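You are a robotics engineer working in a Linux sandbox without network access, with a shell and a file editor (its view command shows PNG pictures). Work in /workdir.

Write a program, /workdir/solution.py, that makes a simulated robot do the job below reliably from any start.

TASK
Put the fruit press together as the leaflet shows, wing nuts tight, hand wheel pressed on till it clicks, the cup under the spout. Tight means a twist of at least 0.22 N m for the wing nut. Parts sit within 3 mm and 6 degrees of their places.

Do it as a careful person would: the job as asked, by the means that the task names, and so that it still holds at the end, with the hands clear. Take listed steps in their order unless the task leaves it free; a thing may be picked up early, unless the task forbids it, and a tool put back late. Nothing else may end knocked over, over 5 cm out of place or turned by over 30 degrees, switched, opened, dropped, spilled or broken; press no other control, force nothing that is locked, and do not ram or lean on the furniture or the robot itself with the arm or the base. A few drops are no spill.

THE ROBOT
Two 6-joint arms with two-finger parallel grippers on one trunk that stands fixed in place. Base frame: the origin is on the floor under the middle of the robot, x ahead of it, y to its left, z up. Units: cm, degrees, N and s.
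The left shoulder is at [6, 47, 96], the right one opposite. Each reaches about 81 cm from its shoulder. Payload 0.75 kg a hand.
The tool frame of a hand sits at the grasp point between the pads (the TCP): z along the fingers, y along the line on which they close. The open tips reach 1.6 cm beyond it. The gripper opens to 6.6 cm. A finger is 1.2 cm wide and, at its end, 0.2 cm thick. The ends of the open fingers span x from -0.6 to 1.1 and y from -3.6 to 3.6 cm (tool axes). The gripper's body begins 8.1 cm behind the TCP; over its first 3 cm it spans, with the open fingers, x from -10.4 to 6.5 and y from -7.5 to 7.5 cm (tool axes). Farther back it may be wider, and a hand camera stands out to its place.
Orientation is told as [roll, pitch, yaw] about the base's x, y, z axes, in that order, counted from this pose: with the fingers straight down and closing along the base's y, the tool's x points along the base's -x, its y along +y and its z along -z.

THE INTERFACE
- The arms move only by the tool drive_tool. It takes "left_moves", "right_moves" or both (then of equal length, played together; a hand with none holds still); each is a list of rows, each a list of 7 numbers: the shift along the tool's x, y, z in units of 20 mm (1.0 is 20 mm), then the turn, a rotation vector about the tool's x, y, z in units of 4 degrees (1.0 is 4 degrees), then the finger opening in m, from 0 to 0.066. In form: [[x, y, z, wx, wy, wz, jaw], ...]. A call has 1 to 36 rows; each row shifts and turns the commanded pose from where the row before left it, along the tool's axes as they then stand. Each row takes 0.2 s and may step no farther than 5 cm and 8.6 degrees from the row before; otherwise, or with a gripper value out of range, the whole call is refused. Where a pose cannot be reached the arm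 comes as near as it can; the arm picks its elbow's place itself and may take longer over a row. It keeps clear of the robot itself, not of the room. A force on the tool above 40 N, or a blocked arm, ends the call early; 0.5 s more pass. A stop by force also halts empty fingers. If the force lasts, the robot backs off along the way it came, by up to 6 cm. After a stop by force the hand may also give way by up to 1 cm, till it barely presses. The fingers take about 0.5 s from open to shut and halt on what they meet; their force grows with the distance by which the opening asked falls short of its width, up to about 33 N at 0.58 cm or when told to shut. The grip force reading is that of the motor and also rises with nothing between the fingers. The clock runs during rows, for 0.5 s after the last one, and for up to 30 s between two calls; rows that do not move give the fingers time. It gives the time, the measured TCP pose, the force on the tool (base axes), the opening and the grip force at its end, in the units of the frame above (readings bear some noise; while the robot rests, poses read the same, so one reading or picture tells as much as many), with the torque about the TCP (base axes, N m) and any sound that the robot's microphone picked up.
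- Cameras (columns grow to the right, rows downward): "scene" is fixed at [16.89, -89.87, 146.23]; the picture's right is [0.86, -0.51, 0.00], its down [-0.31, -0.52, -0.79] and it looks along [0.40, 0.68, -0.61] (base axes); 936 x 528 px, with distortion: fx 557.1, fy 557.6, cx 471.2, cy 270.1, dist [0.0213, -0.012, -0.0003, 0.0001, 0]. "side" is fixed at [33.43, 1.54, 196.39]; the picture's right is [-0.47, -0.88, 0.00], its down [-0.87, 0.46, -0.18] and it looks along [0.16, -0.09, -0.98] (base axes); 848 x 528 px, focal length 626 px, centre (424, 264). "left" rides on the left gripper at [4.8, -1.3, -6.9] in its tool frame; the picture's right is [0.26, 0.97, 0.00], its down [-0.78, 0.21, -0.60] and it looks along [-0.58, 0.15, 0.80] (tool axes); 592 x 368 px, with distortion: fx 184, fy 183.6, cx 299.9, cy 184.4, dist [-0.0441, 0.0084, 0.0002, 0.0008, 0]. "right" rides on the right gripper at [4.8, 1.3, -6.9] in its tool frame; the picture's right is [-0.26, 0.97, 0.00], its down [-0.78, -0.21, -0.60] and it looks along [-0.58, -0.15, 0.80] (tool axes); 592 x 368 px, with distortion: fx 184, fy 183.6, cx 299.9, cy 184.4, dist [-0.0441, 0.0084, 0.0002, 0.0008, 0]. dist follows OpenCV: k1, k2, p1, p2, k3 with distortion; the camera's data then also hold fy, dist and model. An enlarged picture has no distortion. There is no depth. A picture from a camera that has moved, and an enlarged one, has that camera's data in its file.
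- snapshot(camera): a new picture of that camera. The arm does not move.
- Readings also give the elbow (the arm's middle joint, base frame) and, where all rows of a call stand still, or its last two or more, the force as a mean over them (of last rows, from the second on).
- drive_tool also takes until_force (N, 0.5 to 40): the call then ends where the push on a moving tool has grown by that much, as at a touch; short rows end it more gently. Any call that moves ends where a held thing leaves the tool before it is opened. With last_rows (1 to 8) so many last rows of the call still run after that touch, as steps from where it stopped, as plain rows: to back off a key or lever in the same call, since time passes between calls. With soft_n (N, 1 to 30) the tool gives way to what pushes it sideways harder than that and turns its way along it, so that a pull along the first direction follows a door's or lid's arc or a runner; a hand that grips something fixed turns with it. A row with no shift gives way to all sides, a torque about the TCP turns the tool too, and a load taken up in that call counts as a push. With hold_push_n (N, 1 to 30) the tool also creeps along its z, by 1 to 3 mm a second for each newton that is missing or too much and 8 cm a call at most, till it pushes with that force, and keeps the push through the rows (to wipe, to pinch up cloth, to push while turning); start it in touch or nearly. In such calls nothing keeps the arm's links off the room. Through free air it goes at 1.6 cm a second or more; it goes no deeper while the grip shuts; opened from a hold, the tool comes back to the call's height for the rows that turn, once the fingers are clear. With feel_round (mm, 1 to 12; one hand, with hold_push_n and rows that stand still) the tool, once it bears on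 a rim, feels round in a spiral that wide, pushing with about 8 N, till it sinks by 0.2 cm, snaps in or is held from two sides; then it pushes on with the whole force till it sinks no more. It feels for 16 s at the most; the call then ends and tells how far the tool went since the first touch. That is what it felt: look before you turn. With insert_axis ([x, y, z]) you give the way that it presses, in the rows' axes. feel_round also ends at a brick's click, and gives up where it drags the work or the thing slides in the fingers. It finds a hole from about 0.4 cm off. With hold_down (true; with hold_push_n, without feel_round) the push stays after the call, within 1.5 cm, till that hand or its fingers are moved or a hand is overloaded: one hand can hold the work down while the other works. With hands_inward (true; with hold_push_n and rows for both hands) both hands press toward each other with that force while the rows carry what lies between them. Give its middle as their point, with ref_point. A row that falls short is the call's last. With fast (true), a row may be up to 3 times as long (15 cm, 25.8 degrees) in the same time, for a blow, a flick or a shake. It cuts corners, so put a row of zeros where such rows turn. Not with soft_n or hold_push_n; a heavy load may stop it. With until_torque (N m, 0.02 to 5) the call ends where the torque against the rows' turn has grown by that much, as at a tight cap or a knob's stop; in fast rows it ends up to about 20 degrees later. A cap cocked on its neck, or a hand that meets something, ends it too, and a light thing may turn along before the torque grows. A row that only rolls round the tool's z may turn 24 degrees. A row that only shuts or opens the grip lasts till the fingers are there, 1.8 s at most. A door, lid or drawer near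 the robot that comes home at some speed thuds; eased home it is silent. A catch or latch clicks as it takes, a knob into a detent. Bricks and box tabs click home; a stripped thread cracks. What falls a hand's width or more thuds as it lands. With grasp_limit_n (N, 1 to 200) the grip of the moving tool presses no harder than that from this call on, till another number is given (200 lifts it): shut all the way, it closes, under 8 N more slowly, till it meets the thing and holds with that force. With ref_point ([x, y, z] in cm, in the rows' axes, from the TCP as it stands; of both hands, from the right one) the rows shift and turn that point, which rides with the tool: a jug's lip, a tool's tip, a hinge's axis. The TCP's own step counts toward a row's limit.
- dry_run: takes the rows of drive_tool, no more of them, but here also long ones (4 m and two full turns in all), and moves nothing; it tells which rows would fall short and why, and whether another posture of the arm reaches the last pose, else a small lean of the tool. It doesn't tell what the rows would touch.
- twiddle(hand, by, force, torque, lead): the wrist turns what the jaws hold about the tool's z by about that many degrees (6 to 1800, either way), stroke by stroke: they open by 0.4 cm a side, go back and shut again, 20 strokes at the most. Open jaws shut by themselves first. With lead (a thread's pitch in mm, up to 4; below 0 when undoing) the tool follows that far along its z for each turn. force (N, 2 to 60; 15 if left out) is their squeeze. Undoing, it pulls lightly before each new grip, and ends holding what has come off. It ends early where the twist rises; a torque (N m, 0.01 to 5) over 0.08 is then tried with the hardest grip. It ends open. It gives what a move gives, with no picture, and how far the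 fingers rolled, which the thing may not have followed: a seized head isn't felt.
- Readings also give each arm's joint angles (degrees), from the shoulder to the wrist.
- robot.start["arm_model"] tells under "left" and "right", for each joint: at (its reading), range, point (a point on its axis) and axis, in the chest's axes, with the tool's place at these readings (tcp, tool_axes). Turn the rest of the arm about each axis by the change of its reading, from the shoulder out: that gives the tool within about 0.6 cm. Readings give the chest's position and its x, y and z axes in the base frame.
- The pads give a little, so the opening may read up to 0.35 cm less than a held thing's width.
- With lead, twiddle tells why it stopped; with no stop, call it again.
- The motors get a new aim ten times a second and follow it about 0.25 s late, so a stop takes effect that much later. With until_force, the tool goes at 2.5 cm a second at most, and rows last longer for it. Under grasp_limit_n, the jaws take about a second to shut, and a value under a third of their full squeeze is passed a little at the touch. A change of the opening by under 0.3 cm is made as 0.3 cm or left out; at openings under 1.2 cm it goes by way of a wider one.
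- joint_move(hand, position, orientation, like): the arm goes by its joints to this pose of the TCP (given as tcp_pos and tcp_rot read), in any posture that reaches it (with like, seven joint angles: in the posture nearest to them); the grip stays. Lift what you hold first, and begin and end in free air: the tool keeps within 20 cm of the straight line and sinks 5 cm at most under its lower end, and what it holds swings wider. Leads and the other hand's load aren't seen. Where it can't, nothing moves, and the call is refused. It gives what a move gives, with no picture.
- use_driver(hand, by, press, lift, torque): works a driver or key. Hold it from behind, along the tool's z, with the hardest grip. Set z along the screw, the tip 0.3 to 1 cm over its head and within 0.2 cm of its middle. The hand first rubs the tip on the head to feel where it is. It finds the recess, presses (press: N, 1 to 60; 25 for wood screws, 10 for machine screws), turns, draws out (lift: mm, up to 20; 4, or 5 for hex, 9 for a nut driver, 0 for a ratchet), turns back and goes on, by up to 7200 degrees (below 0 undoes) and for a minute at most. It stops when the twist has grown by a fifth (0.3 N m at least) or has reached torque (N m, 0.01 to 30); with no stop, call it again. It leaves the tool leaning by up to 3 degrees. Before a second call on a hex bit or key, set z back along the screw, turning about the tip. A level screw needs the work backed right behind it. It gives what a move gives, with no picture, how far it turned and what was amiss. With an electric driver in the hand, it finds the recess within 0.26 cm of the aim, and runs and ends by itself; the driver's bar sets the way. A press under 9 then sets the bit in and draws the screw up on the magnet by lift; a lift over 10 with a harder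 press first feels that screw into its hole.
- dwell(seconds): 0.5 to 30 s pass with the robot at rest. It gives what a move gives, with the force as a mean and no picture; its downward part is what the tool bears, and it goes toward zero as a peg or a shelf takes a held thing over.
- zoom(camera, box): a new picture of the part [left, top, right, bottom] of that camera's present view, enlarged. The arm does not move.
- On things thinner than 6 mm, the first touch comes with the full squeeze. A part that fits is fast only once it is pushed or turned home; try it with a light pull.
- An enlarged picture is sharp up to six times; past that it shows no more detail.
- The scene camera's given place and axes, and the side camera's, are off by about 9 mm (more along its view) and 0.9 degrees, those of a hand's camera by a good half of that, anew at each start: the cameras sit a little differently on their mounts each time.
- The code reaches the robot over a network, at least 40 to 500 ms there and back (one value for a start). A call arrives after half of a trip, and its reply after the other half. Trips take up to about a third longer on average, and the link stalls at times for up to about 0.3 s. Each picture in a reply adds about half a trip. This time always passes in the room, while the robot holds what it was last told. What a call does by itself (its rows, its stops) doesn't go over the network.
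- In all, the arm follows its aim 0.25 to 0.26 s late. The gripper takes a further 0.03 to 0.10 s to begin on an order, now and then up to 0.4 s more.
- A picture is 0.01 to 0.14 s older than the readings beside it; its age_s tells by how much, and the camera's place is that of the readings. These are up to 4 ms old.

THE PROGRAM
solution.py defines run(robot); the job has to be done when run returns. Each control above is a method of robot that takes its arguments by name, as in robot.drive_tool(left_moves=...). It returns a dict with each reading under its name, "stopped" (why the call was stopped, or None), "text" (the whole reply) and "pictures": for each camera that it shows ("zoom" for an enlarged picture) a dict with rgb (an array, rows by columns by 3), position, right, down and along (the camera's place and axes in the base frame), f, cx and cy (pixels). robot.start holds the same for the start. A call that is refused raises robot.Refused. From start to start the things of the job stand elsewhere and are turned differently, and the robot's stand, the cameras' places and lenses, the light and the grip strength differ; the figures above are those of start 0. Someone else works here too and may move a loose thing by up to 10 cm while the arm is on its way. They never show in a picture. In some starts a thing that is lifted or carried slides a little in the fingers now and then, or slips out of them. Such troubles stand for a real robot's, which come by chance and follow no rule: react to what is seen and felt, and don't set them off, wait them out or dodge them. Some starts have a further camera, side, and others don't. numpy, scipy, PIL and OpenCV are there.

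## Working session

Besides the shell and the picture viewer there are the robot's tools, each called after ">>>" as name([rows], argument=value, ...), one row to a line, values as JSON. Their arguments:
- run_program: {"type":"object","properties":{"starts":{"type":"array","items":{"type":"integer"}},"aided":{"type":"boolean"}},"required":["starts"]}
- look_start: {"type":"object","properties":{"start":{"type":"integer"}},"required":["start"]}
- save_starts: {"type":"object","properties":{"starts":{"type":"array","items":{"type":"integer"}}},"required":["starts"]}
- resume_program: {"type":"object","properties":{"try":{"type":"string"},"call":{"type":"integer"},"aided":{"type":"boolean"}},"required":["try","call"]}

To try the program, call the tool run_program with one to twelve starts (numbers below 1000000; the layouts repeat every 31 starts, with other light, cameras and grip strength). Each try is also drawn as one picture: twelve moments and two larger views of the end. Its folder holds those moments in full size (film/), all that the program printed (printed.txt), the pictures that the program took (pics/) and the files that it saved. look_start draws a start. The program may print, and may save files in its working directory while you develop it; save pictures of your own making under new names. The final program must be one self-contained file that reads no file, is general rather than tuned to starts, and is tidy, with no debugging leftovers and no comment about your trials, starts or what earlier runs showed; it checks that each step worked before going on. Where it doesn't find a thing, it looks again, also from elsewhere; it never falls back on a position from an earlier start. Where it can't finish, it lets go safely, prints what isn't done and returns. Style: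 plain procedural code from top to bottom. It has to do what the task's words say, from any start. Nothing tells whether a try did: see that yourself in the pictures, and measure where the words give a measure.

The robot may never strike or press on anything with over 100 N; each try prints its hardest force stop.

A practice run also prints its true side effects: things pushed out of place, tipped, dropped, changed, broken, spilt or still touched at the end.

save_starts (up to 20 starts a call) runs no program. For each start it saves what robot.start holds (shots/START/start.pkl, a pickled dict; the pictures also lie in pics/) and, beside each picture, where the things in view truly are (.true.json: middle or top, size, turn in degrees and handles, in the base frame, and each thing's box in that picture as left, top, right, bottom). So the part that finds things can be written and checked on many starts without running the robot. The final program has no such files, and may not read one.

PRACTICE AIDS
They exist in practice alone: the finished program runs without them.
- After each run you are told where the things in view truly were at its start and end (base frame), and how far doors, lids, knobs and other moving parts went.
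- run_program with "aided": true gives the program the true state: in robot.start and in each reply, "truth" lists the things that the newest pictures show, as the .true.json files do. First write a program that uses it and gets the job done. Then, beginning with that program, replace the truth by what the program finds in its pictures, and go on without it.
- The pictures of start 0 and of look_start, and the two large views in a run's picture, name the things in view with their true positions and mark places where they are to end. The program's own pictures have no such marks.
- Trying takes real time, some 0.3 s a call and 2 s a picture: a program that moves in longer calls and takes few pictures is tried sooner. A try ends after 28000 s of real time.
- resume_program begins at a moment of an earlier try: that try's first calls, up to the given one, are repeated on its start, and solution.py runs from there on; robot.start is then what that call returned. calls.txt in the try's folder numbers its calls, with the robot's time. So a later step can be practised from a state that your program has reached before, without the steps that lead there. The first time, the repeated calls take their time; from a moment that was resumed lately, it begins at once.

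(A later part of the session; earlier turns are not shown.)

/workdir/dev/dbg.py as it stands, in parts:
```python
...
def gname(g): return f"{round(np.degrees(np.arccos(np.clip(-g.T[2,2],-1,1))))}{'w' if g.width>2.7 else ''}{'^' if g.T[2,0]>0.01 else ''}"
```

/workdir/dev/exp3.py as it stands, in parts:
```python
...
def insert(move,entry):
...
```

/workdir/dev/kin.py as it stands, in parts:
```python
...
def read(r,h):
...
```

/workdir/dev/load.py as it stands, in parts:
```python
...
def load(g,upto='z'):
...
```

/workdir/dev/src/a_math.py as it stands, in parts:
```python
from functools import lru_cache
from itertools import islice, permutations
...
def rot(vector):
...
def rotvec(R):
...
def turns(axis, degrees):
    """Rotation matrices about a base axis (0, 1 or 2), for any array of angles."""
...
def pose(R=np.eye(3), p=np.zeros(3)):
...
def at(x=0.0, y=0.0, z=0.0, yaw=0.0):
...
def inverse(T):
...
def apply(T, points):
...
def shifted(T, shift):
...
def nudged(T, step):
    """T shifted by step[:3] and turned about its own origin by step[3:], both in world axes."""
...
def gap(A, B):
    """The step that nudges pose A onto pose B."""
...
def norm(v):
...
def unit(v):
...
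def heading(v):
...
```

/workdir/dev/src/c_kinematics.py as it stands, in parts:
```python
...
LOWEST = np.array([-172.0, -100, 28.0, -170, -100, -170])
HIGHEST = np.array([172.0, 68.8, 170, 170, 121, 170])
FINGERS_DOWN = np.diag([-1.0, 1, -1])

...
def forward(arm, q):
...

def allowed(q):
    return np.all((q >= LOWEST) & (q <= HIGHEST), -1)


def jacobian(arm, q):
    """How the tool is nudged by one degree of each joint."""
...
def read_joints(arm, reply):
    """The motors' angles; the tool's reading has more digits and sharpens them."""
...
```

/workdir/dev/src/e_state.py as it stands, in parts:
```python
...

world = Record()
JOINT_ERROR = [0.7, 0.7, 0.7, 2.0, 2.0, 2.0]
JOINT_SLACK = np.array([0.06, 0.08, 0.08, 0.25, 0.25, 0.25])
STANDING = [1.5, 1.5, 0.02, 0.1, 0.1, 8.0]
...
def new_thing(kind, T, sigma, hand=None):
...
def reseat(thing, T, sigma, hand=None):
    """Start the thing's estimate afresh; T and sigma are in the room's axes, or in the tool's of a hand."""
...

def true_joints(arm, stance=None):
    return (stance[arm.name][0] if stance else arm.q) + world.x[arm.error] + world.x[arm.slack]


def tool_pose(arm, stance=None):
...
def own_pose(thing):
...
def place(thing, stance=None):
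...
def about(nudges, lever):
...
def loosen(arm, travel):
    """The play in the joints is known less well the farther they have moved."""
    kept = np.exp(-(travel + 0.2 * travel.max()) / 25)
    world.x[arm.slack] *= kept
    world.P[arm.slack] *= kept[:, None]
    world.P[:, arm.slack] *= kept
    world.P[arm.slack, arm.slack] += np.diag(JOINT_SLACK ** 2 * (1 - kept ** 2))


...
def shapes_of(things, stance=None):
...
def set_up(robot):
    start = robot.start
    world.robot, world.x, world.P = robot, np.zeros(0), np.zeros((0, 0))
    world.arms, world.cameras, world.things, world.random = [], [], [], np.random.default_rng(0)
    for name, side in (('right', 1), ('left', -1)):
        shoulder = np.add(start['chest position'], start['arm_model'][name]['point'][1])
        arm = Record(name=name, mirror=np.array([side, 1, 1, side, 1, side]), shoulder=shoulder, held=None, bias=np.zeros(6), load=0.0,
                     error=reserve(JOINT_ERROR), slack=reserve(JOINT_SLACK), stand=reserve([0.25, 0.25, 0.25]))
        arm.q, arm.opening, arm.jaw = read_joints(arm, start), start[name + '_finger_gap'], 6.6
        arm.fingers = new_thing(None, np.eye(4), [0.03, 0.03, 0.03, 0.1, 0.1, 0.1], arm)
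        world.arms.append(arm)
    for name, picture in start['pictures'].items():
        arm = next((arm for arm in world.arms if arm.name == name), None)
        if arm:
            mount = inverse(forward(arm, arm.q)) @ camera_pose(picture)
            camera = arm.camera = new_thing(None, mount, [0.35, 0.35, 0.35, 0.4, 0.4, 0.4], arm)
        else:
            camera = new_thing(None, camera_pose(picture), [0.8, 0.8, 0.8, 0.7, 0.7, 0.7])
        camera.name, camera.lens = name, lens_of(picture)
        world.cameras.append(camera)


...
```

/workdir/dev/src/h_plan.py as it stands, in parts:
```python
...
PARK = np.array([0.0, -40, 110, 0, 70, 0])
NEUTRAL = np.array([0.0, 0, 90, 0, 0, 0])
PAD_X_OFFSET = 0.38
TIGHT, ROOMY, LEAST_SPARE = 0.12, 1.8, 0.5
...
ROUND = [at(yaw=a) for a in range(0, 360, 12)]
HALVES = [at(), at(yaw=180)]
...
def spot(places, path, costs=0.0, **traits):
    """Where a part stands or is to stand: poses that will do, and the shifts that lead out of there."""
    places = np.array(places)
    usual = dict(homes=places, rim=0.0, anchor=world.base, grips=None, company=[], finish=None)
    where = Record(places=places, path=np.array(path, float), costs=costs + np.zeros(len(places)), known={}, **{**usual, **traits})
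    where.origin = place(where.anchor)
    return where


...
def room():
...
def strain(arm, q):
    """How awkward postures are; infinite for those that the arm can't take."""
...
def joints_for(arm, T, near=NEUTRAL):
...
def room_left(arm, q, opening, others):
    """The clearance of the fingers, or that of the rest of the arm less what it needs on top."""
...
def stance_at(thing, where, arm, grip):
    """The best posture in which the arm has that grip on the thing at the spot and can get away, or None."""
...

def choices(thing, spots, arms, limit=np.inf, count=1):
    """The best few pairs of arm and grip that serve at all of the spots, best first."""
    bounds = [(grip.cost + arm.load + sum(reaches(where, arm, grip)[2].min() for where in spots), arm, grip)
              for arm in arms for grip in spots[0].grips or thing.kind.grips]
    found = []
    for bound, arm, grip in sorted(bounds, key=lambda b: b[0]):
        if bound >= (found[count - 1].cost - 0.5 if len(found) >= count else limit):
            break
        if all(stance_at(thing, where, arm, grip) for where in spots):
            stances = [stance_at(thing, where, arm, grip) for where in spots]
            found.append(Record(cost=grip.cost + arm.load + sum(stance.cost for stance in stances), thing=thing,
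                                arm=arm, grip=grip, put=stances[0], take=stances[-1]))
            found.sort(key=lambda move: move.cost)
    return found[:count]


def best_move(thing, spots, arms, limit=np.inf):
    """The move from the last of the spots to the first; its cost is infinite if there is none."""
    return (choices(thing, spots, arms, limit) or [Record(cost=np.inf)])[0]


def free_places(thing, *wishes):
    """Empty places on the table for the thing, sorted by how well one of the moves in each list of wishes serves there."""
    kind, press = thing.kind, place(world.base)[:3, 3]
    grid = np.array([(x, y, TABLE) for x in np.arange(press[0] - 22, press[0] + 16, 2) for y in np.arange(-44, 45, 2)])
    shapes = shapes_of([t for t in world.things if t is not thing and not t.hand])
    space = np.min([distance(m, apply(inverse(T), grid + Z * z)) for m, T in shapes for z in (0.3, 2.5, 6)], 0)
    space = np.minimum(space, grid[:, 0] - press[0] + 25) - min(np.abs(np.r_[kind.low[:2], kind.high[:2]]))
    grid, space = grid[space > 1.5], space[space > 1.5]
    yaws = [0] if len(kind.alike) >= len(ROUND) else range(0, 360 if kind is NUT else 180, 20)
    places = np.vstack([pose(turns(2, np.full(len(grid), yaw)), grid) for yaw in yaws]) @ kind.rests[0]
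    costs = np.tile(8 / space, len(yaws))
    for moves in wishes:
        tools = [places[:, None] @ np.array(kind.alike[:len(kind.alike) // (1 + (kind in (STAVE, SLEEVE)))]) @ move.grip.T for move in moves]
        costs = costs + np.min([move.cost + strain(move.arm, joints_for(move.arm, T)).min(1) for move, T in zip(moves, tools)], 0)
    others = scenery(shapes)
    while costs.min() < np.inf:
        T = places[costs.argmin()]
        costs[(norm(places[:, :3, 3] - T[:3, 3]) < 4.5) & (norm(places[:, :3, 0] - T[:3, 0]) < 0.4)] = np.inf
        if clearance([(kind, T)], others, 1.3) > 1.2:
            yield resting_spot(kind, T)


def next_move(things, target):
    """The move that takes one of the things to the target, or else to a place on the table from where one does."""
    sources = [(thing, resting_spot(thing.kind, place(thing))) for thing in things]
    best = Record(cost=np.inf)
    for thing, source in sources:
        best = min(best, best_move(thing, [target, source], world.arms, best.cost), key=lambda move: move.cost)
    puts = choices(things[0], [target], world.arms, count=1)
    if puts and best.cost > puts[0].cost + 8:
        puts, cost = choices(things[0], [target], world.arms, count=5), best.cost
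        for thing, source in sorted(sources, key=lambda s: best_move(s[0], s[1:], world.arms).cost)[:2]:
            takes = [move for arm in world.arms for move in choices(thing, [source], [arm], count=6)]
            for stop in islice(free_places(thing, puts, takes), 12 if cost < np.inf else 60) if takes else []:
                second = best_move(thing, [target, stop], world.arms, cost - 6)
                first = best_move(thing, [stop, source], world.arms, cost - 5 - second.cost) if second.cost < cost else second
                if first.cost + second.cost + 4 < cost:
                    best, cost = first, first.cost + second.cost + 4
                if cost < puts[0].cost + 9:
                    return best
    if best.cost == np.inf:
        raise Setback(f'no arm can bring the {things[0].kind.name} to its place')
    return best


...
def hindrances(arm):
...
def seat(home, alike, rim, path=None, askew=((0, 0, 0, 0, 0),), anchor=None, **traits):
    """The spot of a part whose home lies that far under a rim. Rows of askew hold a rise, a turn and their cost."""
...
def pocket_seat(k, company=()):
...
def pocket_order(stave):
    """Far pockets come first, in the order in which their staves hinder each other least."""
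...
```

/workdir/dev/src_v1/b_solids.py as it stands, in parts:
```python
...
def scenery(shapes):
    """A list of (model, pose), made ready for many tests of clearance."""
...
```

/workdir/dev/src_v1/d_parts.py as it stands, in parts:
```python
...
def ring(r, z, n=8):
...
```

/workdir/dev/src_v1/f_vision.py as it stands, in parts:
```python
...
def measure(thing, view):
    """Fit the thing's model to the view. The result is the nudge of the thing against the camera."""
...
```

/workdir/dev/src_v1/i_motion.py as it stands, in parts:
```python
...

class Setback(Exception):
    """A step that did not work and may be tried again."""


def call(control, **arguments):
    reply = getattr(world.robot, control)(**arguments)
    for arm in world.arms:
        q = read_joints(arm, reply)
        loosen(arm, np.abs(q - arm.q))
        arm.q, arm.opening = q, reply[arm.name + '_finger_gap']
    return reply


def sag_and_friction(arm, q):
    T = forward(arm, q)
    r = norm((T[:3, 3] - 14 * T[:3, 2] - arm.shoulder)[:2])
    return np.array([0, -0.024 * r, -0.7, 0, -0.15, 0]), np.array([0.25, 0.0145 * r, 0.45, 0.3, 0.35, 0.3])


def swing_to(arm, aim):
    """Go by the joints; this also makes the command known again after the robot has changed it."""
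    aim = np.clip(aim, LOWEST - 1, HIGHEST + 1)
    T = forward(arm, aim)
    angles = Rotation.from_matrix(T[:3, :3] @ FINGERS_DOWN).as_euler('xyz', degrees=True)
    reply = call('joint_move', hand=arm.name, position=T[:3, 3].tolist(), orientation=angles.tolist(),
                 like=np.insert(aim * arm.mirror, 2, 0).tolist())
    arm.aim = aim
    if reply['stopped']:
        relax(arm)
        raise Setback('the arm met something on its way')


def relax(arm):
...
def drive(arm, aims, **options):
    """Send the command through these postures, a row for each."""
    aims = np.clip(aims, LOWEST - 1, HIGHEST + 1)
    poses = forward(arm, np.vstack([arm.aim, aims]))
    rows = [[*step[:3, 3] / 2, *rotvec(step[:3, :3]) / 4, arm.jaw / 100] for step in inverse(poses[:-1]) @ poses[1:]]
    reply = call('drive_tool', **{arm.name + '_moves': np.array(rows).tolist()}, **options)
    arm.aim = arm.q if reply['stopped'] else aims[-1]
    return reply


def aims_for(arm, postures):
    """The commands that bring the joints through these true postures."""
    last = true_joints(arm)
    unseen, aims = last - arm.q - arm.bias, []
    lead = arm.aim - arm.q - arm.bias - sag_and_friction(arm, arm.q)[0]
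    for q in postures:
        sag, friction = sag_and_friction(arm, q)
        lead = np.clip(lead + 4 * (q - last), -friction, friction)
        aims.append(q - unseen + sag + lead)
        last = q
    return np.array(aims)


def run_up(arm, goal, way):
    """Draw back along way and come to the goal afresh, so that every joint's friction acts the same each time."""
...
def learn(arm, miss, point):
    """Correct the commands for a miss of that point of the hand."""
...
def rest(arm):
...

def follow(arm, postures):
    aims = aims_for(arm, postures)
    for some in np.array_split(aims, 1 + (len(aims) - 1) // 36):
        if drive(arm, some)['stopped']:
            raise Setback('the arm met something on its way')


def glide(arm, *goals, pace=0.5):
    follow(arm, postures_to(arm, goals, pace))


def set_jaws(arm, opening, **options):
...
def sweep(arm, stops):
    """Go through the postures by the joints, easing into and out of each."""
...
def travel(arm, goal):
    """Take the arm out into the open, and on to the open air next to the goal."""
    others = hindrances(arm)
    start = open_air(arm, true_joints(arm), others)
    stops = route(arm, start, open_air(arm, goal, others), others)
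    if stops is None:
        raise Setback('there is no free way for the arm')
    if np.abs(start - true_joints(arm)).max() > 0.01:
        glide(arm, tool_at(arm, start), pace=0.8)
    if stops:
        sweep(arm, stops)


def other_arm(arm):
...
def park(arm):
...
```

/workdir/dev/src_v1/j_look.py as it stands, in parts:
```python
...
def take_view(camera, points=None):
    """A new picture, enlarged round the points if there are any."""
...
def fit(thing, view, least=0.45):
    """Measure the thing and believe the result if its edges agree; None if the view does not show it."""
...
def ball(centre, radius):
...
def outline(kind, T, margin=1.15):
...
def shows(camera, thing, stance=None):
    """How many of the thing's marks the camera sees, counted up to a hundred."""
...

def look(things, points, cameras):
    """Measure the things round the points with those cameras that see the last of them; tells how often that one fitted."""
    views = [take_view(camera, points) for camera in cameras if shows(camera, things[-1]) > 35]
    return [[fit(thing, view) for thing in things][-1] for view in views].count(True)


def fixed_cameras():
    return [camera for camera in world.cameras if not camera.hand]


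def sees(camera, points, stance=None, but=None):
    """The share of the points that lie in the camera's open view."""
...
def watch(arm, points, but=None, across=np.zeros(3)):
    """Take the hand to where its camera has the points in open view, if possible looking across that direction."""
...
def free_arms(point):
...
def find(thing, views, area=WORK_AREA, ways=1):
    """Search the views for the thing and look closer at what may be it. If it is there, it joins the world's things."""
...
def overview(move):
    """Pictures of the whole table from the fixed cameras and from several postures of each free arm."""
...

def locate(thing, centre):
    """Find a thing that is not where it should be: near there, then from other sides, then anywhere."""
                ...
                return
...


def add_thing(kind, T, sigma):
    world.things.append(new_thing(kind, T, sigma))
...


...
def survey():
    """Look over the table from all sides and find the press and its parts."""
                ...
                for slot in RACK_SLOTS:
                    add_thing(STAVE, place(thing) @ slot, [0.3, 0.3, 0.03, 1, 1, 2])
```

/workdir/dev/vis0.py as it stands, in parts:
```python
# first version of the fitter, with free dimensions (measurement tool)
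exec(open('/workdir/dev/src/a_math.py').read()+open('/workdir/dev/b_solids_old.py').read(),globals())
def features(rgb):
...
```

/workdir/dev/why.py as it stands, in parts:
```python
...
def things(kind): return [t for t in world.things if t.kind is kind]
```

```bash
cd /workdir/dev; python3 - <<'E'
import re
def sub(f,old,new,count=1):
    s=open('src/'+f).read();assert old in s,(f,old);open('src/'+f,'w').write(s.replace(old,new) if count==0 else s.replace(old,new,count))
def between(f,a,b,new):
    s=open('src/'+f).read();i=s.index(a);j=s.index(b,i) if b else len(s);open('src/'+f,'w').write(s[:i]+new+s[j:])
# state
sub('e_state.py',"JOINT_SLACK = np.array([0.06, 0.08, 0.08, 0.25, 0.25, 0.25])","JOINT_SLACK = np.array([0.1, 0.16, 0.16, 0.45, 0.45, 0.45])")
sub('e_state.py',"travel.max()) / 25)","travel.max()) / 60)")
sub('e_state.py'," load=0.0,"," astray=False,")
sub('e_state.py',"world.arms, world.cameras, world.things, world.random = [], [], [], np.random.default_rng(0)","world.arms, world.cameras, world.things, world.lost, world.random = [], [], [], [], np.random.default_rng(0)")
sub('e_state.py',"def true_joints(",'''def doubt(thing, sigma):
    """Widen the thing's estimate by nudges about its origin or, if it is held, about the TCP."""
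    spread = about(np.eye(6), own_pose(thing)[:3, 3] * bool(thing.hand)) * sigma
    world.P[thing.slot, thing.slot] += spread @ spread.T


def lose(thing):
    """The thing is no longer where it was thought to be; it has to be looked for round there."""
    reseat(thing, place(thing), STANDING)
    thing.seated = False
    world.things = [other for other in world.things if other is not thing]
    world.lost.append(thing)
    for arm in world.arms:
        arm.held = None if arm.held is thing else arm.held


def true_joints(''')
sub('e_state.py',"world = Record()\n",'''class Setback(Exception):
    """A step that did not work and may be tried again."""


world = Record()
''')
# plan
sub('h_plan.py'," + arm.load + "," + ",0)
sub('h_plan.py',"grips=None, company=[], finish=None)","arms=world.arms, grips=None, company=[], finish=None)")
sub('h_plan.py',"for arm in arms for grip in spots[0].grips","for arm in arms or spots[0].arms for grip in spots[0].grips")
sub('h_plan.py',"def choices(thing, spots, arms, limit=np.inf, count=1):","def choices(thing, spots, limit=np.inf, count=1, arms=None):")
sub('h_plan.py',"def best_move(thing, spots, arms, limit=np.inf):","def best_move(thing, spots, limit=np.inf):")
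sub('h_plan.py',"choices(thing, spots, arms, limit) or","choices(thing, spots, limit) or")
sub('h_plan.py',"], world.arms, ","], ",0)
sub('h_plan.py',"best_move(s[0], s[1:], world.arms)","best_move(s[0], s[1:])")
sub('h_plan.py',"choices(thing, [source], [arm], count=6)","choices(thing, [source], count=6, arms=[arm])")
sub('h_plan.py',"np.array(kind.alike[:len(kind.alike) // (1 + (kind in (STAVE, SLEEVE)))])","np.array(kind.alike)")
sub('h_plan.py',"[target], count=1)","[target])")
# motion
between('i_motion.py',"class Setback","def sag_and_friction",'''def call(control, **arguments):
    try:
        reply = getattr(world.robot, control)(**arguments)
    except world.robot.Refused:
        raise Setback('the robot refused a move')
    for arm in world.arms:
        q = read_joints(arm, reply)
        loosen(arm, np.abs(q - arm.q))
        arm.q, arm.opening = q, reply[arm.name + '_finger_gap']
    return reply


''')
between('i_motion.py',"def swing_to","def aims_for",'''def follow_up(arm, aim, reply):
    """Note the new command. After a stop the robot has set its own, which is known only roughly."""
    arm.aim, arm.astray = (arm.q, True) if reply['stopped'] else (aim, arm.astray)
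    thing = arm.held
    if thing and (arm.opening < 0.28 or 'left the tool' in (reply['stopped'] or '')):
        lose(thing)
        raise Setback(f'the {thing.kind.name} slipped out of the fingers')


def swing_to(arm, aim):
    """Go by the joints; this also makes the command known exactly."""
    T = forward(arm, aim)
    angles = Rotation.from_matrix(T[:3, :3] @ FINGERS_DOWN).as_euler('xyz', degrees=True)
    reply = call('joint_move', hand=arm.name, position=T[:3, 3].tolist(), orientation=angles.tolist(),
                 like=np.insert(aim * arm.mirror, 2, 0).tolist())
    arm.astray = False
    follow_up(arm, aim, reply)


def drive(arm, aims, may_stop=False, **options):
    """Send the command through these postures, a row for each."""
    aims = np.clip(aims, LOWEST - 1, HIGHEST + 1)
    poses = forward(arm, np.vstack([arm.aim, aims]))
    rows = [[*step[:3, 3] / 2, *rotvec(step[:3, :3]) / 4, arm.jaw / 100] for step in inverse(poses[:-1]) @ poses[1:]]
    reply = call('drive_tool', **{arm.name + '_moves': np.array(rows).tolist()}, **options)
    follow_up(arm, aims[-1], reply)
    if reply['stopped'] and not may_stop:
        raise Setback('the arm met something on its way')
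    return reply


''')
between('i_motion.py',"def follow(arm","def glide",'''def follow(arm, postures):
    aims = aims_for(arm, postures)
    for some in np.array_split(aims, 1 + (len(aims) - 1) // 36):
        drive(arm, some)


''')
sub('i_motion.py',"        relax(arm)\n        raise Setback('the arm took another posture')","        arm.aim, arm.astray = arm.q, True\n        raise Setback('the arm took another posture')")
sub('i_motion.py',"""    if stops:
        sweep(arm, stops)
""","""    if arm.astray:
        with suppress(Setback):
            swing_to(arm, np.clip(arm.q + sag_and_friction(arm, arm.q)[0], LOWEST, HIGHEST))
    if stops:
        sweep(arm, stops)
""")
sub('a_math.py',"from functools","from contextlib import suppress\nfrom functools")
# look
between('j_look.py',"def look(","def fixed_cameras",'''def look(thing, landmarks, points, cameras, play):
    """Measure the thing and the landmarks round the points, allowing it that play if it does not fit at once.
    Tells whether it is there, or None if no camera sees its place."""
    views = [take_view(camera, points) for camera in cameras if shows(camera, thing) > 35]
    for view in views:
        for landmark in landmarks:
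            fit(landmark, view)
    verdicts = [fit(thing, view) for view in views]
    if verdicts.count(False) > verdicts.count(True):
        doubt(thing, play)
        verdicts = [fit(thing, view, 0.52) for view in views]
    return verdicts.count(True) >= verdicts.count(False) if any(verdict is not None for verdict in verdicts) else None


''')
between('j_look.py',"def locate(","def add_thing",'''def locate(thing):
    """Find a lost thing: near where it was, then from other sides, then anywhere."""
    centre, ways = thing.T[:3, 3], len(thing.kind.rests)
    ground = at(*centre[:2], TABLE + 1)
    area, frame = centre[:2] + [[-14, -14], [14, 14]], apply(ground, ring(13 + thing.kind.radius / 2, 0))
    patch, views = apply(ground, ring(4, 0) + ring(10, 0)), []
    for arm in [None] + free_arms(centre) if centre.any() else []:
        if arm is None or watch(arm, patch):
            views += [take_view(camera, frame) for camera in world.cameras if sees(camera, patch) > 0.2]
            if find(thing, views, area, ways):
                return True
    for arm in free_arms(centre):
        park(arm)
    return find(thing, overview(travel), WORK_AREA, ways)


''')
sub('j_look.py',"""                    add_thing(STAVE, place(thing) @ slot, [0.3, 0.3, 0.03, 1, 1, 2])
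""","""                    add_thing(STAVE, place(thing) @ slot, [0.3, 0.3, 0.03, 1, 1, 2])
        else:
            reseat(thing, np.eye(4), STANDING)
            world.lost.append(thing)
""")
E
cat > src/k_handle.py <<'E'


# ---------------------------------------------------------------- taking and setting parts

SLIDING = np.array([0.15, 0.02, 0.15, 0.4, 3, 0.4])
SHIFTING = np.array([0.5, 0.5, 0.1, 1, 1, 6])
SETTLING = np.array([0.1, 0.1, 0.1, 2, 2, 4])


def near(arm, T, way, posture):
    travel(arm, joints_for(arm, shifted(T, way), posture))
    rest(arm)


def settle(arm, goal, point, way, tolerance):
    """Come along way until the point (in the tool's frame) lies where the tool pose goal puts it."""
    for _ in range(5):
        run_up(arm, goal, way)
        miss = gap(tool_pose(arm) @ at(*point), goal @ at(*point))
        learn(arm, 0.85 * miss, apply(goal, point))
        if norm(miss[:3]) < tolerance:
            break


def grasp_pose(move):
    return place(move.thing) @ move.thing.kind.alike[move.take.index] @ move.grip.T


def look_at_fingers(arm, thing, play):
    """Measure a thing at or between the fingers, with the fixed cameras if the hand's own does not show it."""
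    points = np.vstack([outline(thing.kind, place(thing)), ball(tool_pose(arm)[:3, 3], 2.5)])
    seen = look(thing, [arm.fingers], points, [arm.camera], play)
    second = seen or look(thing, [arm.fingers], points, fixed_cameras(), play)
    return seen if second is None else second


def hold(arm, thing, grip):
    """The jaws have shut: the thing now lies between the pads, squared to them."""
    T = inverse(tool_pose(arm)) @ place(thing)
    pinch = gap(inverse(T), grip)
    pinch = inverse(nudged(inverse(T), pinch * [0, 0, 0, 0, 0, 0]))
    slip = inverse(grip) @ inverse(T)
    reseat(thing, pose(rot(rotvec(slip[:3, :3]) * [1, 0, 1]), slip[:3, 3] * Y) @ T, np.zeros(6), arm)
    doubt(thing, [0.15, 0.06, 0.15, 1.5, 3, 1.5])
    arm.held, thing.seated = thing, False


def fetch(move):
    arm, thing, way = move.arm, move.thing, move.take.way
    planned = place(thing)
    set_jaws(arm, move.take.opening)
    near(arm, grasp_pose(move), way, move.take.q)
    for share in (0.6, 0):
        if look_at_fingers(arm, thing, SHIFTING) is False:
            lose(thing)
            raise Setback(f'the {thing.kind.name} is not where it was')
        if norm(gap(planned, place(thing))[:3]) > 2:
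            raise Setback(f'the {thing.kind.name} has shifted')
        glide(arm, *[shifted(grasp_pose(move), way * part) for part in ((1, 0.75) if share else (0.2,))])
        settle(arm, shifted(grasp_pose(move), way * share), np.zeros(3), way * 0.15, 0.3 if share else 0.2)
    set_jaws(arm, 0, grasp_limit_n=200)
    if abs(arm.opening - move.grip.width + 0.15) > 0.4:
        set_jaws(arm, move.take.opening)
        glide(arm, shifted(tool_pose(arm), way))
        lose(thing)
        raise Setback(f'the fingers missed the {thing.kind.name}')
    hold(arm, thing, thing.kind.alike[move.take.index] @ move.grip.T)
    start = tool_pose(arm)
    glide(arm, *[shifted(start, shift) for shift in move.take.spot.path])
    look_at_fingers(arm, thing, 3 * SLIDING)


def goal_of(move, shift=0.0, home=False):
    """Where the part is to be let go, or to come to rest, as things are now known."""
    where = move.put.spot
    T = (where.homes if home else where.places)[move.put.index] @ inverse(move.thing.kind.alike[move.take.index])
    return shifted(place(where.anchor) @ inverse(where.origin) @ T, shift)


def tool_for(move, shift=0.0):
    return goal_of(move, shift) @ inverse(own_pose(move.thing))


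def foot_of(move):
    """The middle of the held part's underside, in the tool's frame."""
    return apply(own_pose(move.thing) @ move.thing.kind.alike[move.take.index], np.zeros(3))


def miss_of(move):
    """The shift from the held part's foot to its goal."""
    return apply(tool_for(move), foot_of(move)) - apply(tool_pose(move.arm), foot_of(move))


def landmarks(where):
    return [world.base] + [thing for thing in world.things if thing.kind is YOKE and thing.seated]


def look_at_seat(move, entry, cameras):
    thing, where = move.thing, move.put.spot
    rest(move.arm)
    doubt(thing, SLIDING / 2)
    points = np.vstack([outline(thing.kind, place(thing)), ball(apply(tool_for(move, Z * entry), foot_of(move)), 4)])
    return look(thing, landmarks(where), points, cameras, 3 * SLIDING)


def second_look(move, entry):
    """Look at the part and its seat with the other hand's camera, across the holding hand's line of sight."""
    helper, mouth = other_arm(move.arm), apply(tool_for(move, Z * entry), foot_of(move))
    across = unit((mouth - place(move.arm.camera)[:3, 3]) * [1, 1, 0])
    if watch(helper, ball(mouth + Z, 1.5), move.thing, across):
        look_at_seat(move, entry, [helper.camera])
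        park(helper)


def peck(move, entry, scatter):
    """Dab the part at the rim, righting the aim each time, until it dips in."""
    arm = move.arm
    for k in range(5):
        aside = scatter * np.array([np.cos(2.5 * k), np.sin(2.5 * k), 0]) * (k > 0)
        run_up(arm, tool_for(move, Z * (entry - 0.6) + aside), Z * 1.2)
        miss = miss_of(move)
        if -miss[2] < entry - 0.25 or entry < 0.5 and norm(miss[:2] + aside[:2]) < 0.08:
            return True
        learn(arm, np.r_[0.8 * (miss + aside)[:2], np.zeros(4)], apply(tool_pose(arm), foot_of(move)))
    return False


def lower(move):
    """Take the part down until it stands or sticks."""
    for push in (0.4, 1.0, 1.6):
        glide(move.arm, tool_for(move, -Z * push))
        if miss_of(move)[2] > -0.3:
            break


def thread_in(move, entry):
    """Bring the part from just over its rim down into its seat."""
    arm, where = move.arm, move.put.spot
    for attempt in range(4):
        settle(arm, tool_for(move, Z * (entry + 0.6)), foot_of(move), Z * 0.8, 0.3)
        look_at_seat(move, entry, [arm.camera] + fixed_cameras())
        if attempt == 1:
            second_look(move, entry)
        settle(arm, tool_for(move, Z * (entry + 0.4)), foot_of(move), Z * 0.8 * bool(entry) + Z * 0.3 * (not entry), 0.15)
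        if not entry or peck(move, entry, 0.06 * attempt):
            lower(move)
            if -miss_of(move)[2] < max(entry / 2, 0.4) and (not where.finish or where.finish(move)):
                return
        glide(arm, shifted(tool_pose(arm), Z * (entry + 0.8 + miss_of(move)[2])))
    raise Setback(f'the {move.thing.kind.name} did not go in')


def let_go(move):
    arm, thing = move.arm, move.thing
    rest(arm)
    reseat(thing, goal_of(move, home=True), SETTLING)
    arm.held = None
    set_jaws(arm, move.put.opening)
    run_back(arm, move.put.way)


def run_back(arm, way):
    glide(arm, shifted(tool_pose(arm), way))
    rest(arm)


def deliver(move, exact=True):
    """Carry the held part to its spot and leave it there."""
    arm, thing, where = move.arm, move.thing, move.put.spot
    entry = where.rim - (goal_of(move) - goal_of(move, home=True))[2, 3]
    near(arm, tool_for(move), where.path[-1] + Z, move.put.q)
    doubt(thing, SLIDING)
    look_at_seat(move, entry, [arm.camera])
    q = joints_for(arm, tool_for(move), move.put.q)
    if exact and (not allowed(q - world.x[arm.error], 1) or room_left(arm, q, arm.opening, hindrances(arm)) < -0.15):
        raise Setback(f'the {thing.kind.name} sits badly in the fingers')
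    glide(arm, *[tool_for(move, shift) for shift in [where.path[-1] + Z, *where.path[::-1]] if norm(shift) > entry + 1])
    if exact:
        thread_in(move, entry)
    else:
        settle(arm, tool_for(move, Z * 0.6), foot_of(move), Z * 0.8, 0.25)
        lower(move)
    let_go(move)


def put_aside(arm):
    """Set down on a free place of the table what the hand holds."""
    thing = arm.held
    grip = Record(T=inverse(own_pose(thing)), width=arm.opening + 0.1, opening=min(arm.opening + 1.6, 6.6))
    move = Record(thing=thing, arm=arm, grip=grip, cost=0.0, take=Record(index=0))
    for stop in islice(free_places(thing, [move]), 80):
        move.put = stance_at(thing, stop, arm, grip)
        if move.put:
            return deliver(move, False)
    raise Setback(f'there is no place to put down the {thing.kind.name}')


def inspect(thing, play):
    """Look at a thing that has been let go, from elsewhere too if it does not show. It is lost if it is not there."""
    points, marks = outline(thing.kind, place(thing), 1.6), [world.base]
    seen = look(thing, marks, points, world.cameras, play)
    for arm in free_arms(points[0]):
        if not seen and watch(arm, points[::5], thing):
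            seen = look(thing, marks, points, [arm.camera], play)
    if seen is False:
        lose(thing)
        raise Setback(f'the {thing.kind.name} is not where it was put')
E
python3 - <<'E'
s=open('/workdir/dev/src/k_handle.py').read()
s=s.replace("""    pinch = gap(inverse(T), grip)
    pinch = inverse(nudged(inverse(T), pinch * [0, 0, 0, 0, 0, 0]))
""","")
open('/workdir/dev/src/k_handle.py','w').write(s)
s=open('/workdir/dev/src/c_kinematics.py').read()
s=s.replace("""def allowed(q):
    return np.all((q >= LOWEST) & (q <= HIGHEST), -1)""","""def allowed(q, leeway=0.0):
    return np.all((q >= LOWEST - leeway * LEEWAY) & (q <= HIGHEST + leeway * LEEWAY), -1)""").replace("FINGERS_DOWN = np","LEEWAY = np.array([1.0, 1, 3, 3, 3, 3])\nFINGERS_DOWN = np")
open('/workdir/dev/src/c_kinematics.py','w').write(s)
s=open('/workdir/dev/src/i_motion.py').read()
s=s.replace("np.clip(aims, LOWEST - 1, HIGHEST + 1)","np.clip(aims, LOWEST - LEEWAY, HIGHEST + LEEWAY)")
open('/workdir/dev/src/i_motion.py','w').write(s)
E
cat > src/l_fasten.py <<'E'


# ---------------------------------------------------------------- wing nuts and hand wheel
# A nut is turned by the level hand, which swings about the post and takes a new grip for each stroke.

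STIFFNESS = np.array([43, 265, 227, 10.4, 37, 10.4])
PILOT, PITCH, NUT_TRAVEL = 0.13, 0.125, 0.92
ENOUGH_TWIST, SLIPPING_TWIST = 0.42, 0.2


def post_top(side):
    return place(world.base) @ at(0, side * POST_Y, POST_TOP)


def level_tool(side, azimuth, height):
    """The tool that reaches past the post from that side, its pads that high over the post's top."""
    R = turns(2, azimuth + 180) @ turns(1, 90)
    return post_top(side) @ pose(R, Z * height - R @ [PAD_X_OFFSET, 0, -0.4])


def azimuth_of(arm):
    return heading(place(world.base)[:3, :3].T @ -tool_pose(arm)[:3, 2]) % 360


def swing_range(arm, side):
    """The least and the greatest azimuth from which the level hand can work at the post."""
    others = scenery(shapes_of([t for t in world.things if t.kind is not NUT and not t.hand]) + room())
    middle, ends = heading(apply(inverse(post_top(side)), arm.shoulder)) % 360, []
    for sign in (-1, 1):
        reach, q = 0, NEUTRAL
        while reach < 66:
            q = joints_for(arm, level_tool(side, middle + sign * (reach + 2), 0.85), q)
            if strain(arm, q) == np.inf or room_left(arm, q, 5.2, others) < TIGHT:
                break
            reach += 2
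        ends.append(middle + sign * reach)
    return ends


def nut_seat(side):
    arm = max(world.arms, key=lambda arm: np.ptp(swing_range(arm, side)) + side * arm.shoulder[1] / 4)
    low, high = swing_range(arm, side)
    return seat(at(0, side * POST_Y, POST_TOP - PILOT), [at(yaw=min(high - 8, low + 95) + 90)], PILOT, arms=[arm],
                grips=NUT.level_grips, finish=lambda move: start_thread(move, side, low))


def start_thread(move, side, low):
    """Turn the held nut on the post's tip, pressing lightly; a pull tells whether the thread has taken."""
    arm, post = move.arm, post_top(side)
    start, turn = tool_pose(arm), azimuth_of(arm) - low - 4
    arc = [post @ at(z=-0.4, yaw=-a) @ inverse(post) @ start for a in np.linspace(0, turn, int(turn / 3))]
    glide(arm, *arc)
    down = tool_pose(arm)
    glide(arm, shifted(down, Z * 0.9))
    if tool_pose(arm)[2, 3] - down[2, 3] < 0.35:
        move.put.spot.homes = [post @ at(z=-PILOT, yaw=azimuth_of(arm) + 90)]
        move.put.way, move.put.opening = -4.5 * down[:3, 2], 5.2
        return True
    glide(arm, *[shifted(T, Z * 1.3) for T in arc[::-1]])
    return False


def swing(arm, side, azimuth, height, jaw, **options):
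    """Swing the level hand about the post; tells the twist that the arm then reads."""
    start = azimuth_of(arm)
    n = int(abs(azimuth - start) / 7.2) + 3
    shares = np.cumsum(np.minimum(np.minimum(np.arange(n), np.arange(n)[::-1]) * 0.4 + 0.3, 1))
    postures = [true_joints(arm)]
    for share in shares / shares[-1]:
        postures.append(joints_for(arm, level_tool(side, start + (azimuth - start) * share, height), postures[-1]))
    arm.jaw = jaw
    return drive(arm, aims_for(arm, postures[1:]), True, **options)[arm.name + '_ft_torque'][2]


def tighten(arm, nut, side):
    """Run the nut down stroke by stroke until the twist has grown well over that of the idle swing."""
    low, high = swing_range(arm, side)
    steps = np.linspace(high, low, 2 + int((high - low) / 22))[1:]
    height, turned, slips = place(nut)[2, 3] - post_top(side)[2, 3] + 1.7, 0.0, 0
    azimuth = np.clip(azimuth_of(arm), low, high)
    set_jaws(arm, 5.2)
    glide(arm, shifted(level_tool(side, azimuth, height), -3 * level_tool(side, azimuth, height)[:3, 2]), level_tool(side, azimuth, height))
    swing(arm, side, high, height, 5.2)
    idle = [[swing(arm, side, azimuth, height, 5.2)] for azimuth in steps]
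    for _ in range(48):
        level = max(height - PITCH * turned / 360, 1.7 - NUT_TRAVEL)
        swing(arm, side, high, level, 5.2)
        learn(arm, 0.5 * gap(tool_pose(arm), level_tool(side, high, level)), apply(post_top(side), Z * level))
        arm.jaw = 0
        drive(arm, [arm.aim] * 5, True, grasp_limit_n=22)
        by_tips = arm.opening > 3.1
        for azimuth, readings in zip(steps, idle):
            readings.append(swing(arm, side, azimuth, level, 0, grasp_limit_n=200 if by_tips else 22))
            twist = readings[-1] - np.median(readings[:-1])
            if twist > (SLIPPING_TWIST if by_tips else ENOUGH_TWIST):
                break
        turned += 180 if high - low > 112 else 90
        slips += by_tips and twist > SLIPPING_TWIST
        yaw = azimuth_of(arm) + 90 * (arm.opening > 3.1)
        set_jaws(arm, 5.2, may_stop=True, grasp_limit_n=200)
        if twist > ENOUGH_TWIST or slips > 3:
            break
    run_back(arm, -4.5 * tool_pose(arm)[:3, 2])
    reseat(nut, post_top(side) @ at(z=-NUT_TRAVEL, yaw=yaw), [0.05, 0.05, 0.25, 1, 1, 15])
    inspect(nut, [0, 0, 0.2, 0, 0, 40])
    if twist < SLIPPING_TWIST or (inverse(post_top(side)) @ place(nut))[2, 3] > 0.25 - NUT_TRAVEL:
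        raise Setback('the wing nut is not tight on the beam')


def press_home(move):
    """Push the held wheel straight down, harder and harder, until it clicks."""
    arm = move.arm
    rest(arm)
    levers = np.degrees(about(jacobian(arm, arm.q), place(move.thing)[:3, 3] - tool_pose(arm)[:3, 3])[2]) / 100
    start, per_newton = arm.aim, -np.degrees(levers / STIFFNESS)
    for force in range(6, 49, 3):
        reply = drive(arm, [start + per_newton * f for f in (force - 3, force - 1.5, force, force)], True)
        clicked = 'snap' in reply['text'] or 'click' in reply['text']
        if clicked or reply['stopped']:
            break
    drive(arm, np.linspace(arm.aim, start, 7), True)
    return clicked
E
cat > src/m_job.py <<'E'


# ---------------------------------------------------------------- the job

def check_table():
    """Loose things that the fixed cameras no longer show in their places count as lost."""
    views = [take_view(camera) for camera in fixed_cameras()]
    for thing in list(world.things):
        if not thing.seated and thing.kind not in (BASE, LEAFLET):
            fits = [found.quality for found in (measure(thing, view) for view in views) if found and found.count > 60]
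            points = outline(thing.kind, place(thing), 1.6)
            if fits and max(fits) < 0.35 and look(thing, [], points, fixed_cameras(), SHIFTING) is False:
                lose(thing)


def loose(kind):
    return [thing for thing in world.things if thing.kind is kind and not thing.seated]


def tidy_up(kind):
    """Empty the hands and bring the knowledge of the table up to date."""
    for arm in world.arms:
        if arm.held:
            put_aside(arm)
    check_table()
    for thing in list(world.lost):
        if (thing.T[:3, 3].any() or thing.kind is kind and not loose(kind)):
            if locate(thing):
                world.lost = [other for other in world.lost if other is not thing]
            else:
                reseat(thing, np.eye(4), STANDING)
    if not loose(kind):
        raise Setback(f'no {kind.name} was found')


def install(kind, seat_for):
    """Bring a part of that kind to its seat and see that it sits there."""
    for _ in range(8):
        try:
            tidy_up(kind)
            target = seat_for()
            askew = [thing for thing in loose(kind) if norm(place(thing)[:3, 3] - target.homes[0][:3, 3]) < 2.5]
            move = next_move(askew or loose(kind), target)
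            park(other_arm(move.arm))
            fetch(move)
            deliver(move, move.put.spot is target)
            inspect(move.thing, 2.5 * SETTLING)
            off = gap(goal_of(move, home=True), place(move.thing))
            if move.put.spot is target:
                if norm(off[:3]) > 0.35 or norm(off[3:5]) > 5:
                    raise Setback(f'the {kind.name} sits askew')
                move.thing.seated = True
                return move
        except Setback as setback:
            print(f'trying again: {setback}')
    raise Setback(f'the {kind.name} could not be put in its place')


def fasten(side):
    move = install(NUT, lambda: nut_seat(side))
    for _ in range(3):
        try:
            return tighten(move.arm, move.thing, side)
        except Setback as setback:
            print(f'trying again: {setback}')
    raise Setback('a wing nut could not be tightened')


def wheel_seat():
    yoke = next(thing for thing in world.things if thing.kind is YOKE)
    return seat(at(z=PIN_FOOT), WHEEL.alike, PIN_TOP - PIN_FOOT, anchor=yoke, finish=press_home)


def fill_pockets():
    order = pocket_order(loose(STAVE)[0])
    for k in order:
        install(STAVE, lambda: pocket_seat(k))


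STEPS = [
    ('the strainer', lambda: install(STRAINER, lambda: seat(at(z=TRAY_FLOOR), ROUND, POCKET_TOP - TRAY_FLOOR))),
    ('the staves', fill_pockets),
    ('the hoop', lambda: install(HOOP, lambda: seat(at(z=13.45), ROUND, 1.08))),
    ('the left sleeve', lambda: install(SLEEVE, lambda: seat(at(0, POST_Y, COLUMN_TOP), ROUND, POST_TOP - COLUMN_TOP))),
    ('the right sleeve', lambda: install(SLEEVE, lambda: seat(at(0, -POST_Y, COLUMN_TOP), ROUND, POST_TOP - COLUMN_TOP))),
    ('the yoke', lambda: install(YOKE, lambda: seat(at(z=15.58, yaw=90), HALVES, 2.33))),
    ('the left wing nut', lambda: fasten(1)),
    ('the right wing nut', lambda: fasten(-1)),
    ('the hand wheel', lambda: install(WHEEL, wheel_seat)),
    ('the cup', lambda: install(CUP, lambda: seat(at(PAD_X, 0, PAD_TOP), ROUND, 0, [Z * 0.45 - X * 2, Z * 0.45 - X * 4.5, Z * 3 - X * 5]))),
]


def run(robot):
    set_up(robot)
    left = list(STEPS)
    try:
        survey()
        while left:
            left[0][1]()
            del left[0]
    except Setback as setback:
        print(f'giving up: {setback}; not done: ' + ', '.join(name for name, _ in left))
    for arm in world.arms:
        with suppress(Setback):
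            if arm.held:
                put_aside(arm)
        with suppress(Setback):
            park(arm)
E
cat > t_plan.py <<'E'
from dbg import *
L={**pickle.load(open('/workdir/dev/lay_a.pkl','rb')),**pickle.load(open('/workdir/dev/lay_b.pkl','rb'))}
K={k.name:k for k in (BASE,LEAFLET,RACK,STAVE,STRAINER,HOOP,SLEEVE,YOKE,NUT,WHEEL,CUP)}
def setup(s):
    set_up(Record(start=pickle.load(open(f'/workdir/shots/{s}/start.pkl','rb'))))
    B=[T for n,T in L[s] if n=='base'][0]
    for n,T in L[s]:
        if n=='leaflet': T=at(B[0,3]+21,B[1,3],74)
        if n=='base': T=at(*(np.round(B[:2,3]/5)*5),74)
        world.things.append(new_thing(K[n],T,STANDING))
        if n=='base': world.base=world.things[-1]
    for a in world.arms: a.q=PARK.copy()
def install(kind,seat_for):
    out=[];t0=time.process_time()
    for i in range(4):
        target=seat_for()
        try: m=next_move(loose(kind),target)
        except Setback: out.append('NONE');m=Record(thing=loose(kind)[0],arm=None);reseat(m.thing,target.homes[0],STANDING);break
        out.append(f'{m.arm.name[0]}{gname(m.grip)}:{m.cost:.0f}');reseat(m.thing,goal_of(m,home=True),STANDING)
        if m.put.spot is target: break
    m.thing.seated=True;dt=time.process_time()-t0
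    if len(out)>1 or out[0]=='NONE' or m.cost>10 or dt>15: print(kind.name[:3],'+'.join(out),f'({dt:.0f}s)'*(dt>15),end=' ',flush=True)
    return m
def tighten(arm,nut,side): print(f'sw{np.ptp(swing_range(arm,side)):.0f}' if arm else '',end=' ')
if __name__=='__main__':
  for s in map(int,sys.argv[1:]):
    setup(s);t0=time.process_time();print(s,place(world.base)[:2,3],end=' ')
    for n,f in STEPS: f()
    print(round(time.process_time()-t0),'s',flush=True)
E
(timeout 560 python3 t_plan.py 24 22 30 1 11 3 > /tmp/p0 2>&1 &  timeout 560 python3 t_plan.py 9 2 4 18 10 > /tmp/p1 2>&1; wait); cat /tmp/p0 /tmp/p1
```

```text
24 [50.  0.] Traceback (most recent call last):
  File "/workdir/dev/t_plan.py", line 28, in <module>
    for n,f in STEPS: f()
                      ~^^
  File "/workdir/dev/src/m_job.py", line 81, in <lambda>
    ('the strainer', lambda: install(STRAINER, lambda: seat(at(z=TRAY_FLOOR), ROUND, POCKET_TOP - TRAY_FLOOR))),
                             ~~~~~~~^^^^^^^^^^^^^^^^^^^^^^^^^^^^^^^^^^^^^^^^^^^^^^^^^^^^^^^^^^^^^^^^^^^^^^^^^^
  File "/workdir/dev/src/m_job.py", line 40, in install
    tidy_up(kind)
    ~~~~~~~^^^^^^
  File "/workdir/dev/src/m_job.py", line 25, in tidy_up
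    check_table()
    ~~~~~~~~~~~^^
  File "/workdir/dev/src/m_job.py", line 7, in check_table
    views = [take_view(camera) for camera in fixed_cameras()]
             ~~~~~~~~~^^^^^^^^
  File "/workdir/dev/src/j_look.py", line 12, in take_view
    picture = world.robot.snapshot(camera=camera.name)['pictures'][camera.name]
              ^^^^^^^^^^^^^^^^^^^^
AttributeError: 'types.SimpleNamespace' object has no attribute 'snapshot'
9 [55.  0.] Traceback (most recent call last):
  File "/workdir/dev/t_plan.py", line 28, in <module>
    for n,f in STEPS: f()
                      ~^^
  File "/workdir/dev/src/m_job.py", line 81, in <lambda>
    ('the strainer', lambda: install(STRAINER, lambda: seat(at(z=TRAY_FLOOR), ROUND, POCKET_TOP - TRAY_FLOOR))),
                             ~~~~~~~^^^^^^^^^^^^^^^^^^^^^^^^^^^^^^^^^^^^^^^^^^^^^^^^^^^^^^^^^^^^^^^^^^^^^^^^^^
  File "/workdir/dev/src/m_job.py", line 40, in install
    tidy_up(kind)
    ~~~~~~~^^^^^^
  File "/workdir/dev/src/m_job.py", line 25, in tidy_up
    check_table()
    ~~~~~~~~~~~^^
  File "/workdir/dev/src/m_job.py", line 7, in check_table
    views = [take_view(camera) for camera in fixed_cameras()]
             ~~~~~~~~~^^^^^^^^
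  File "/workdir/dev/src/j_look.py", line 12, in take_view
    picture = world.robot.snapshot(camera=camera.name)['pictures'][camera.name]
              ^^^^^^^^^^^^^^^^^^^^
AttributeError: 'types.SimpleNamespace' object has no attribute 'snapshot'
```

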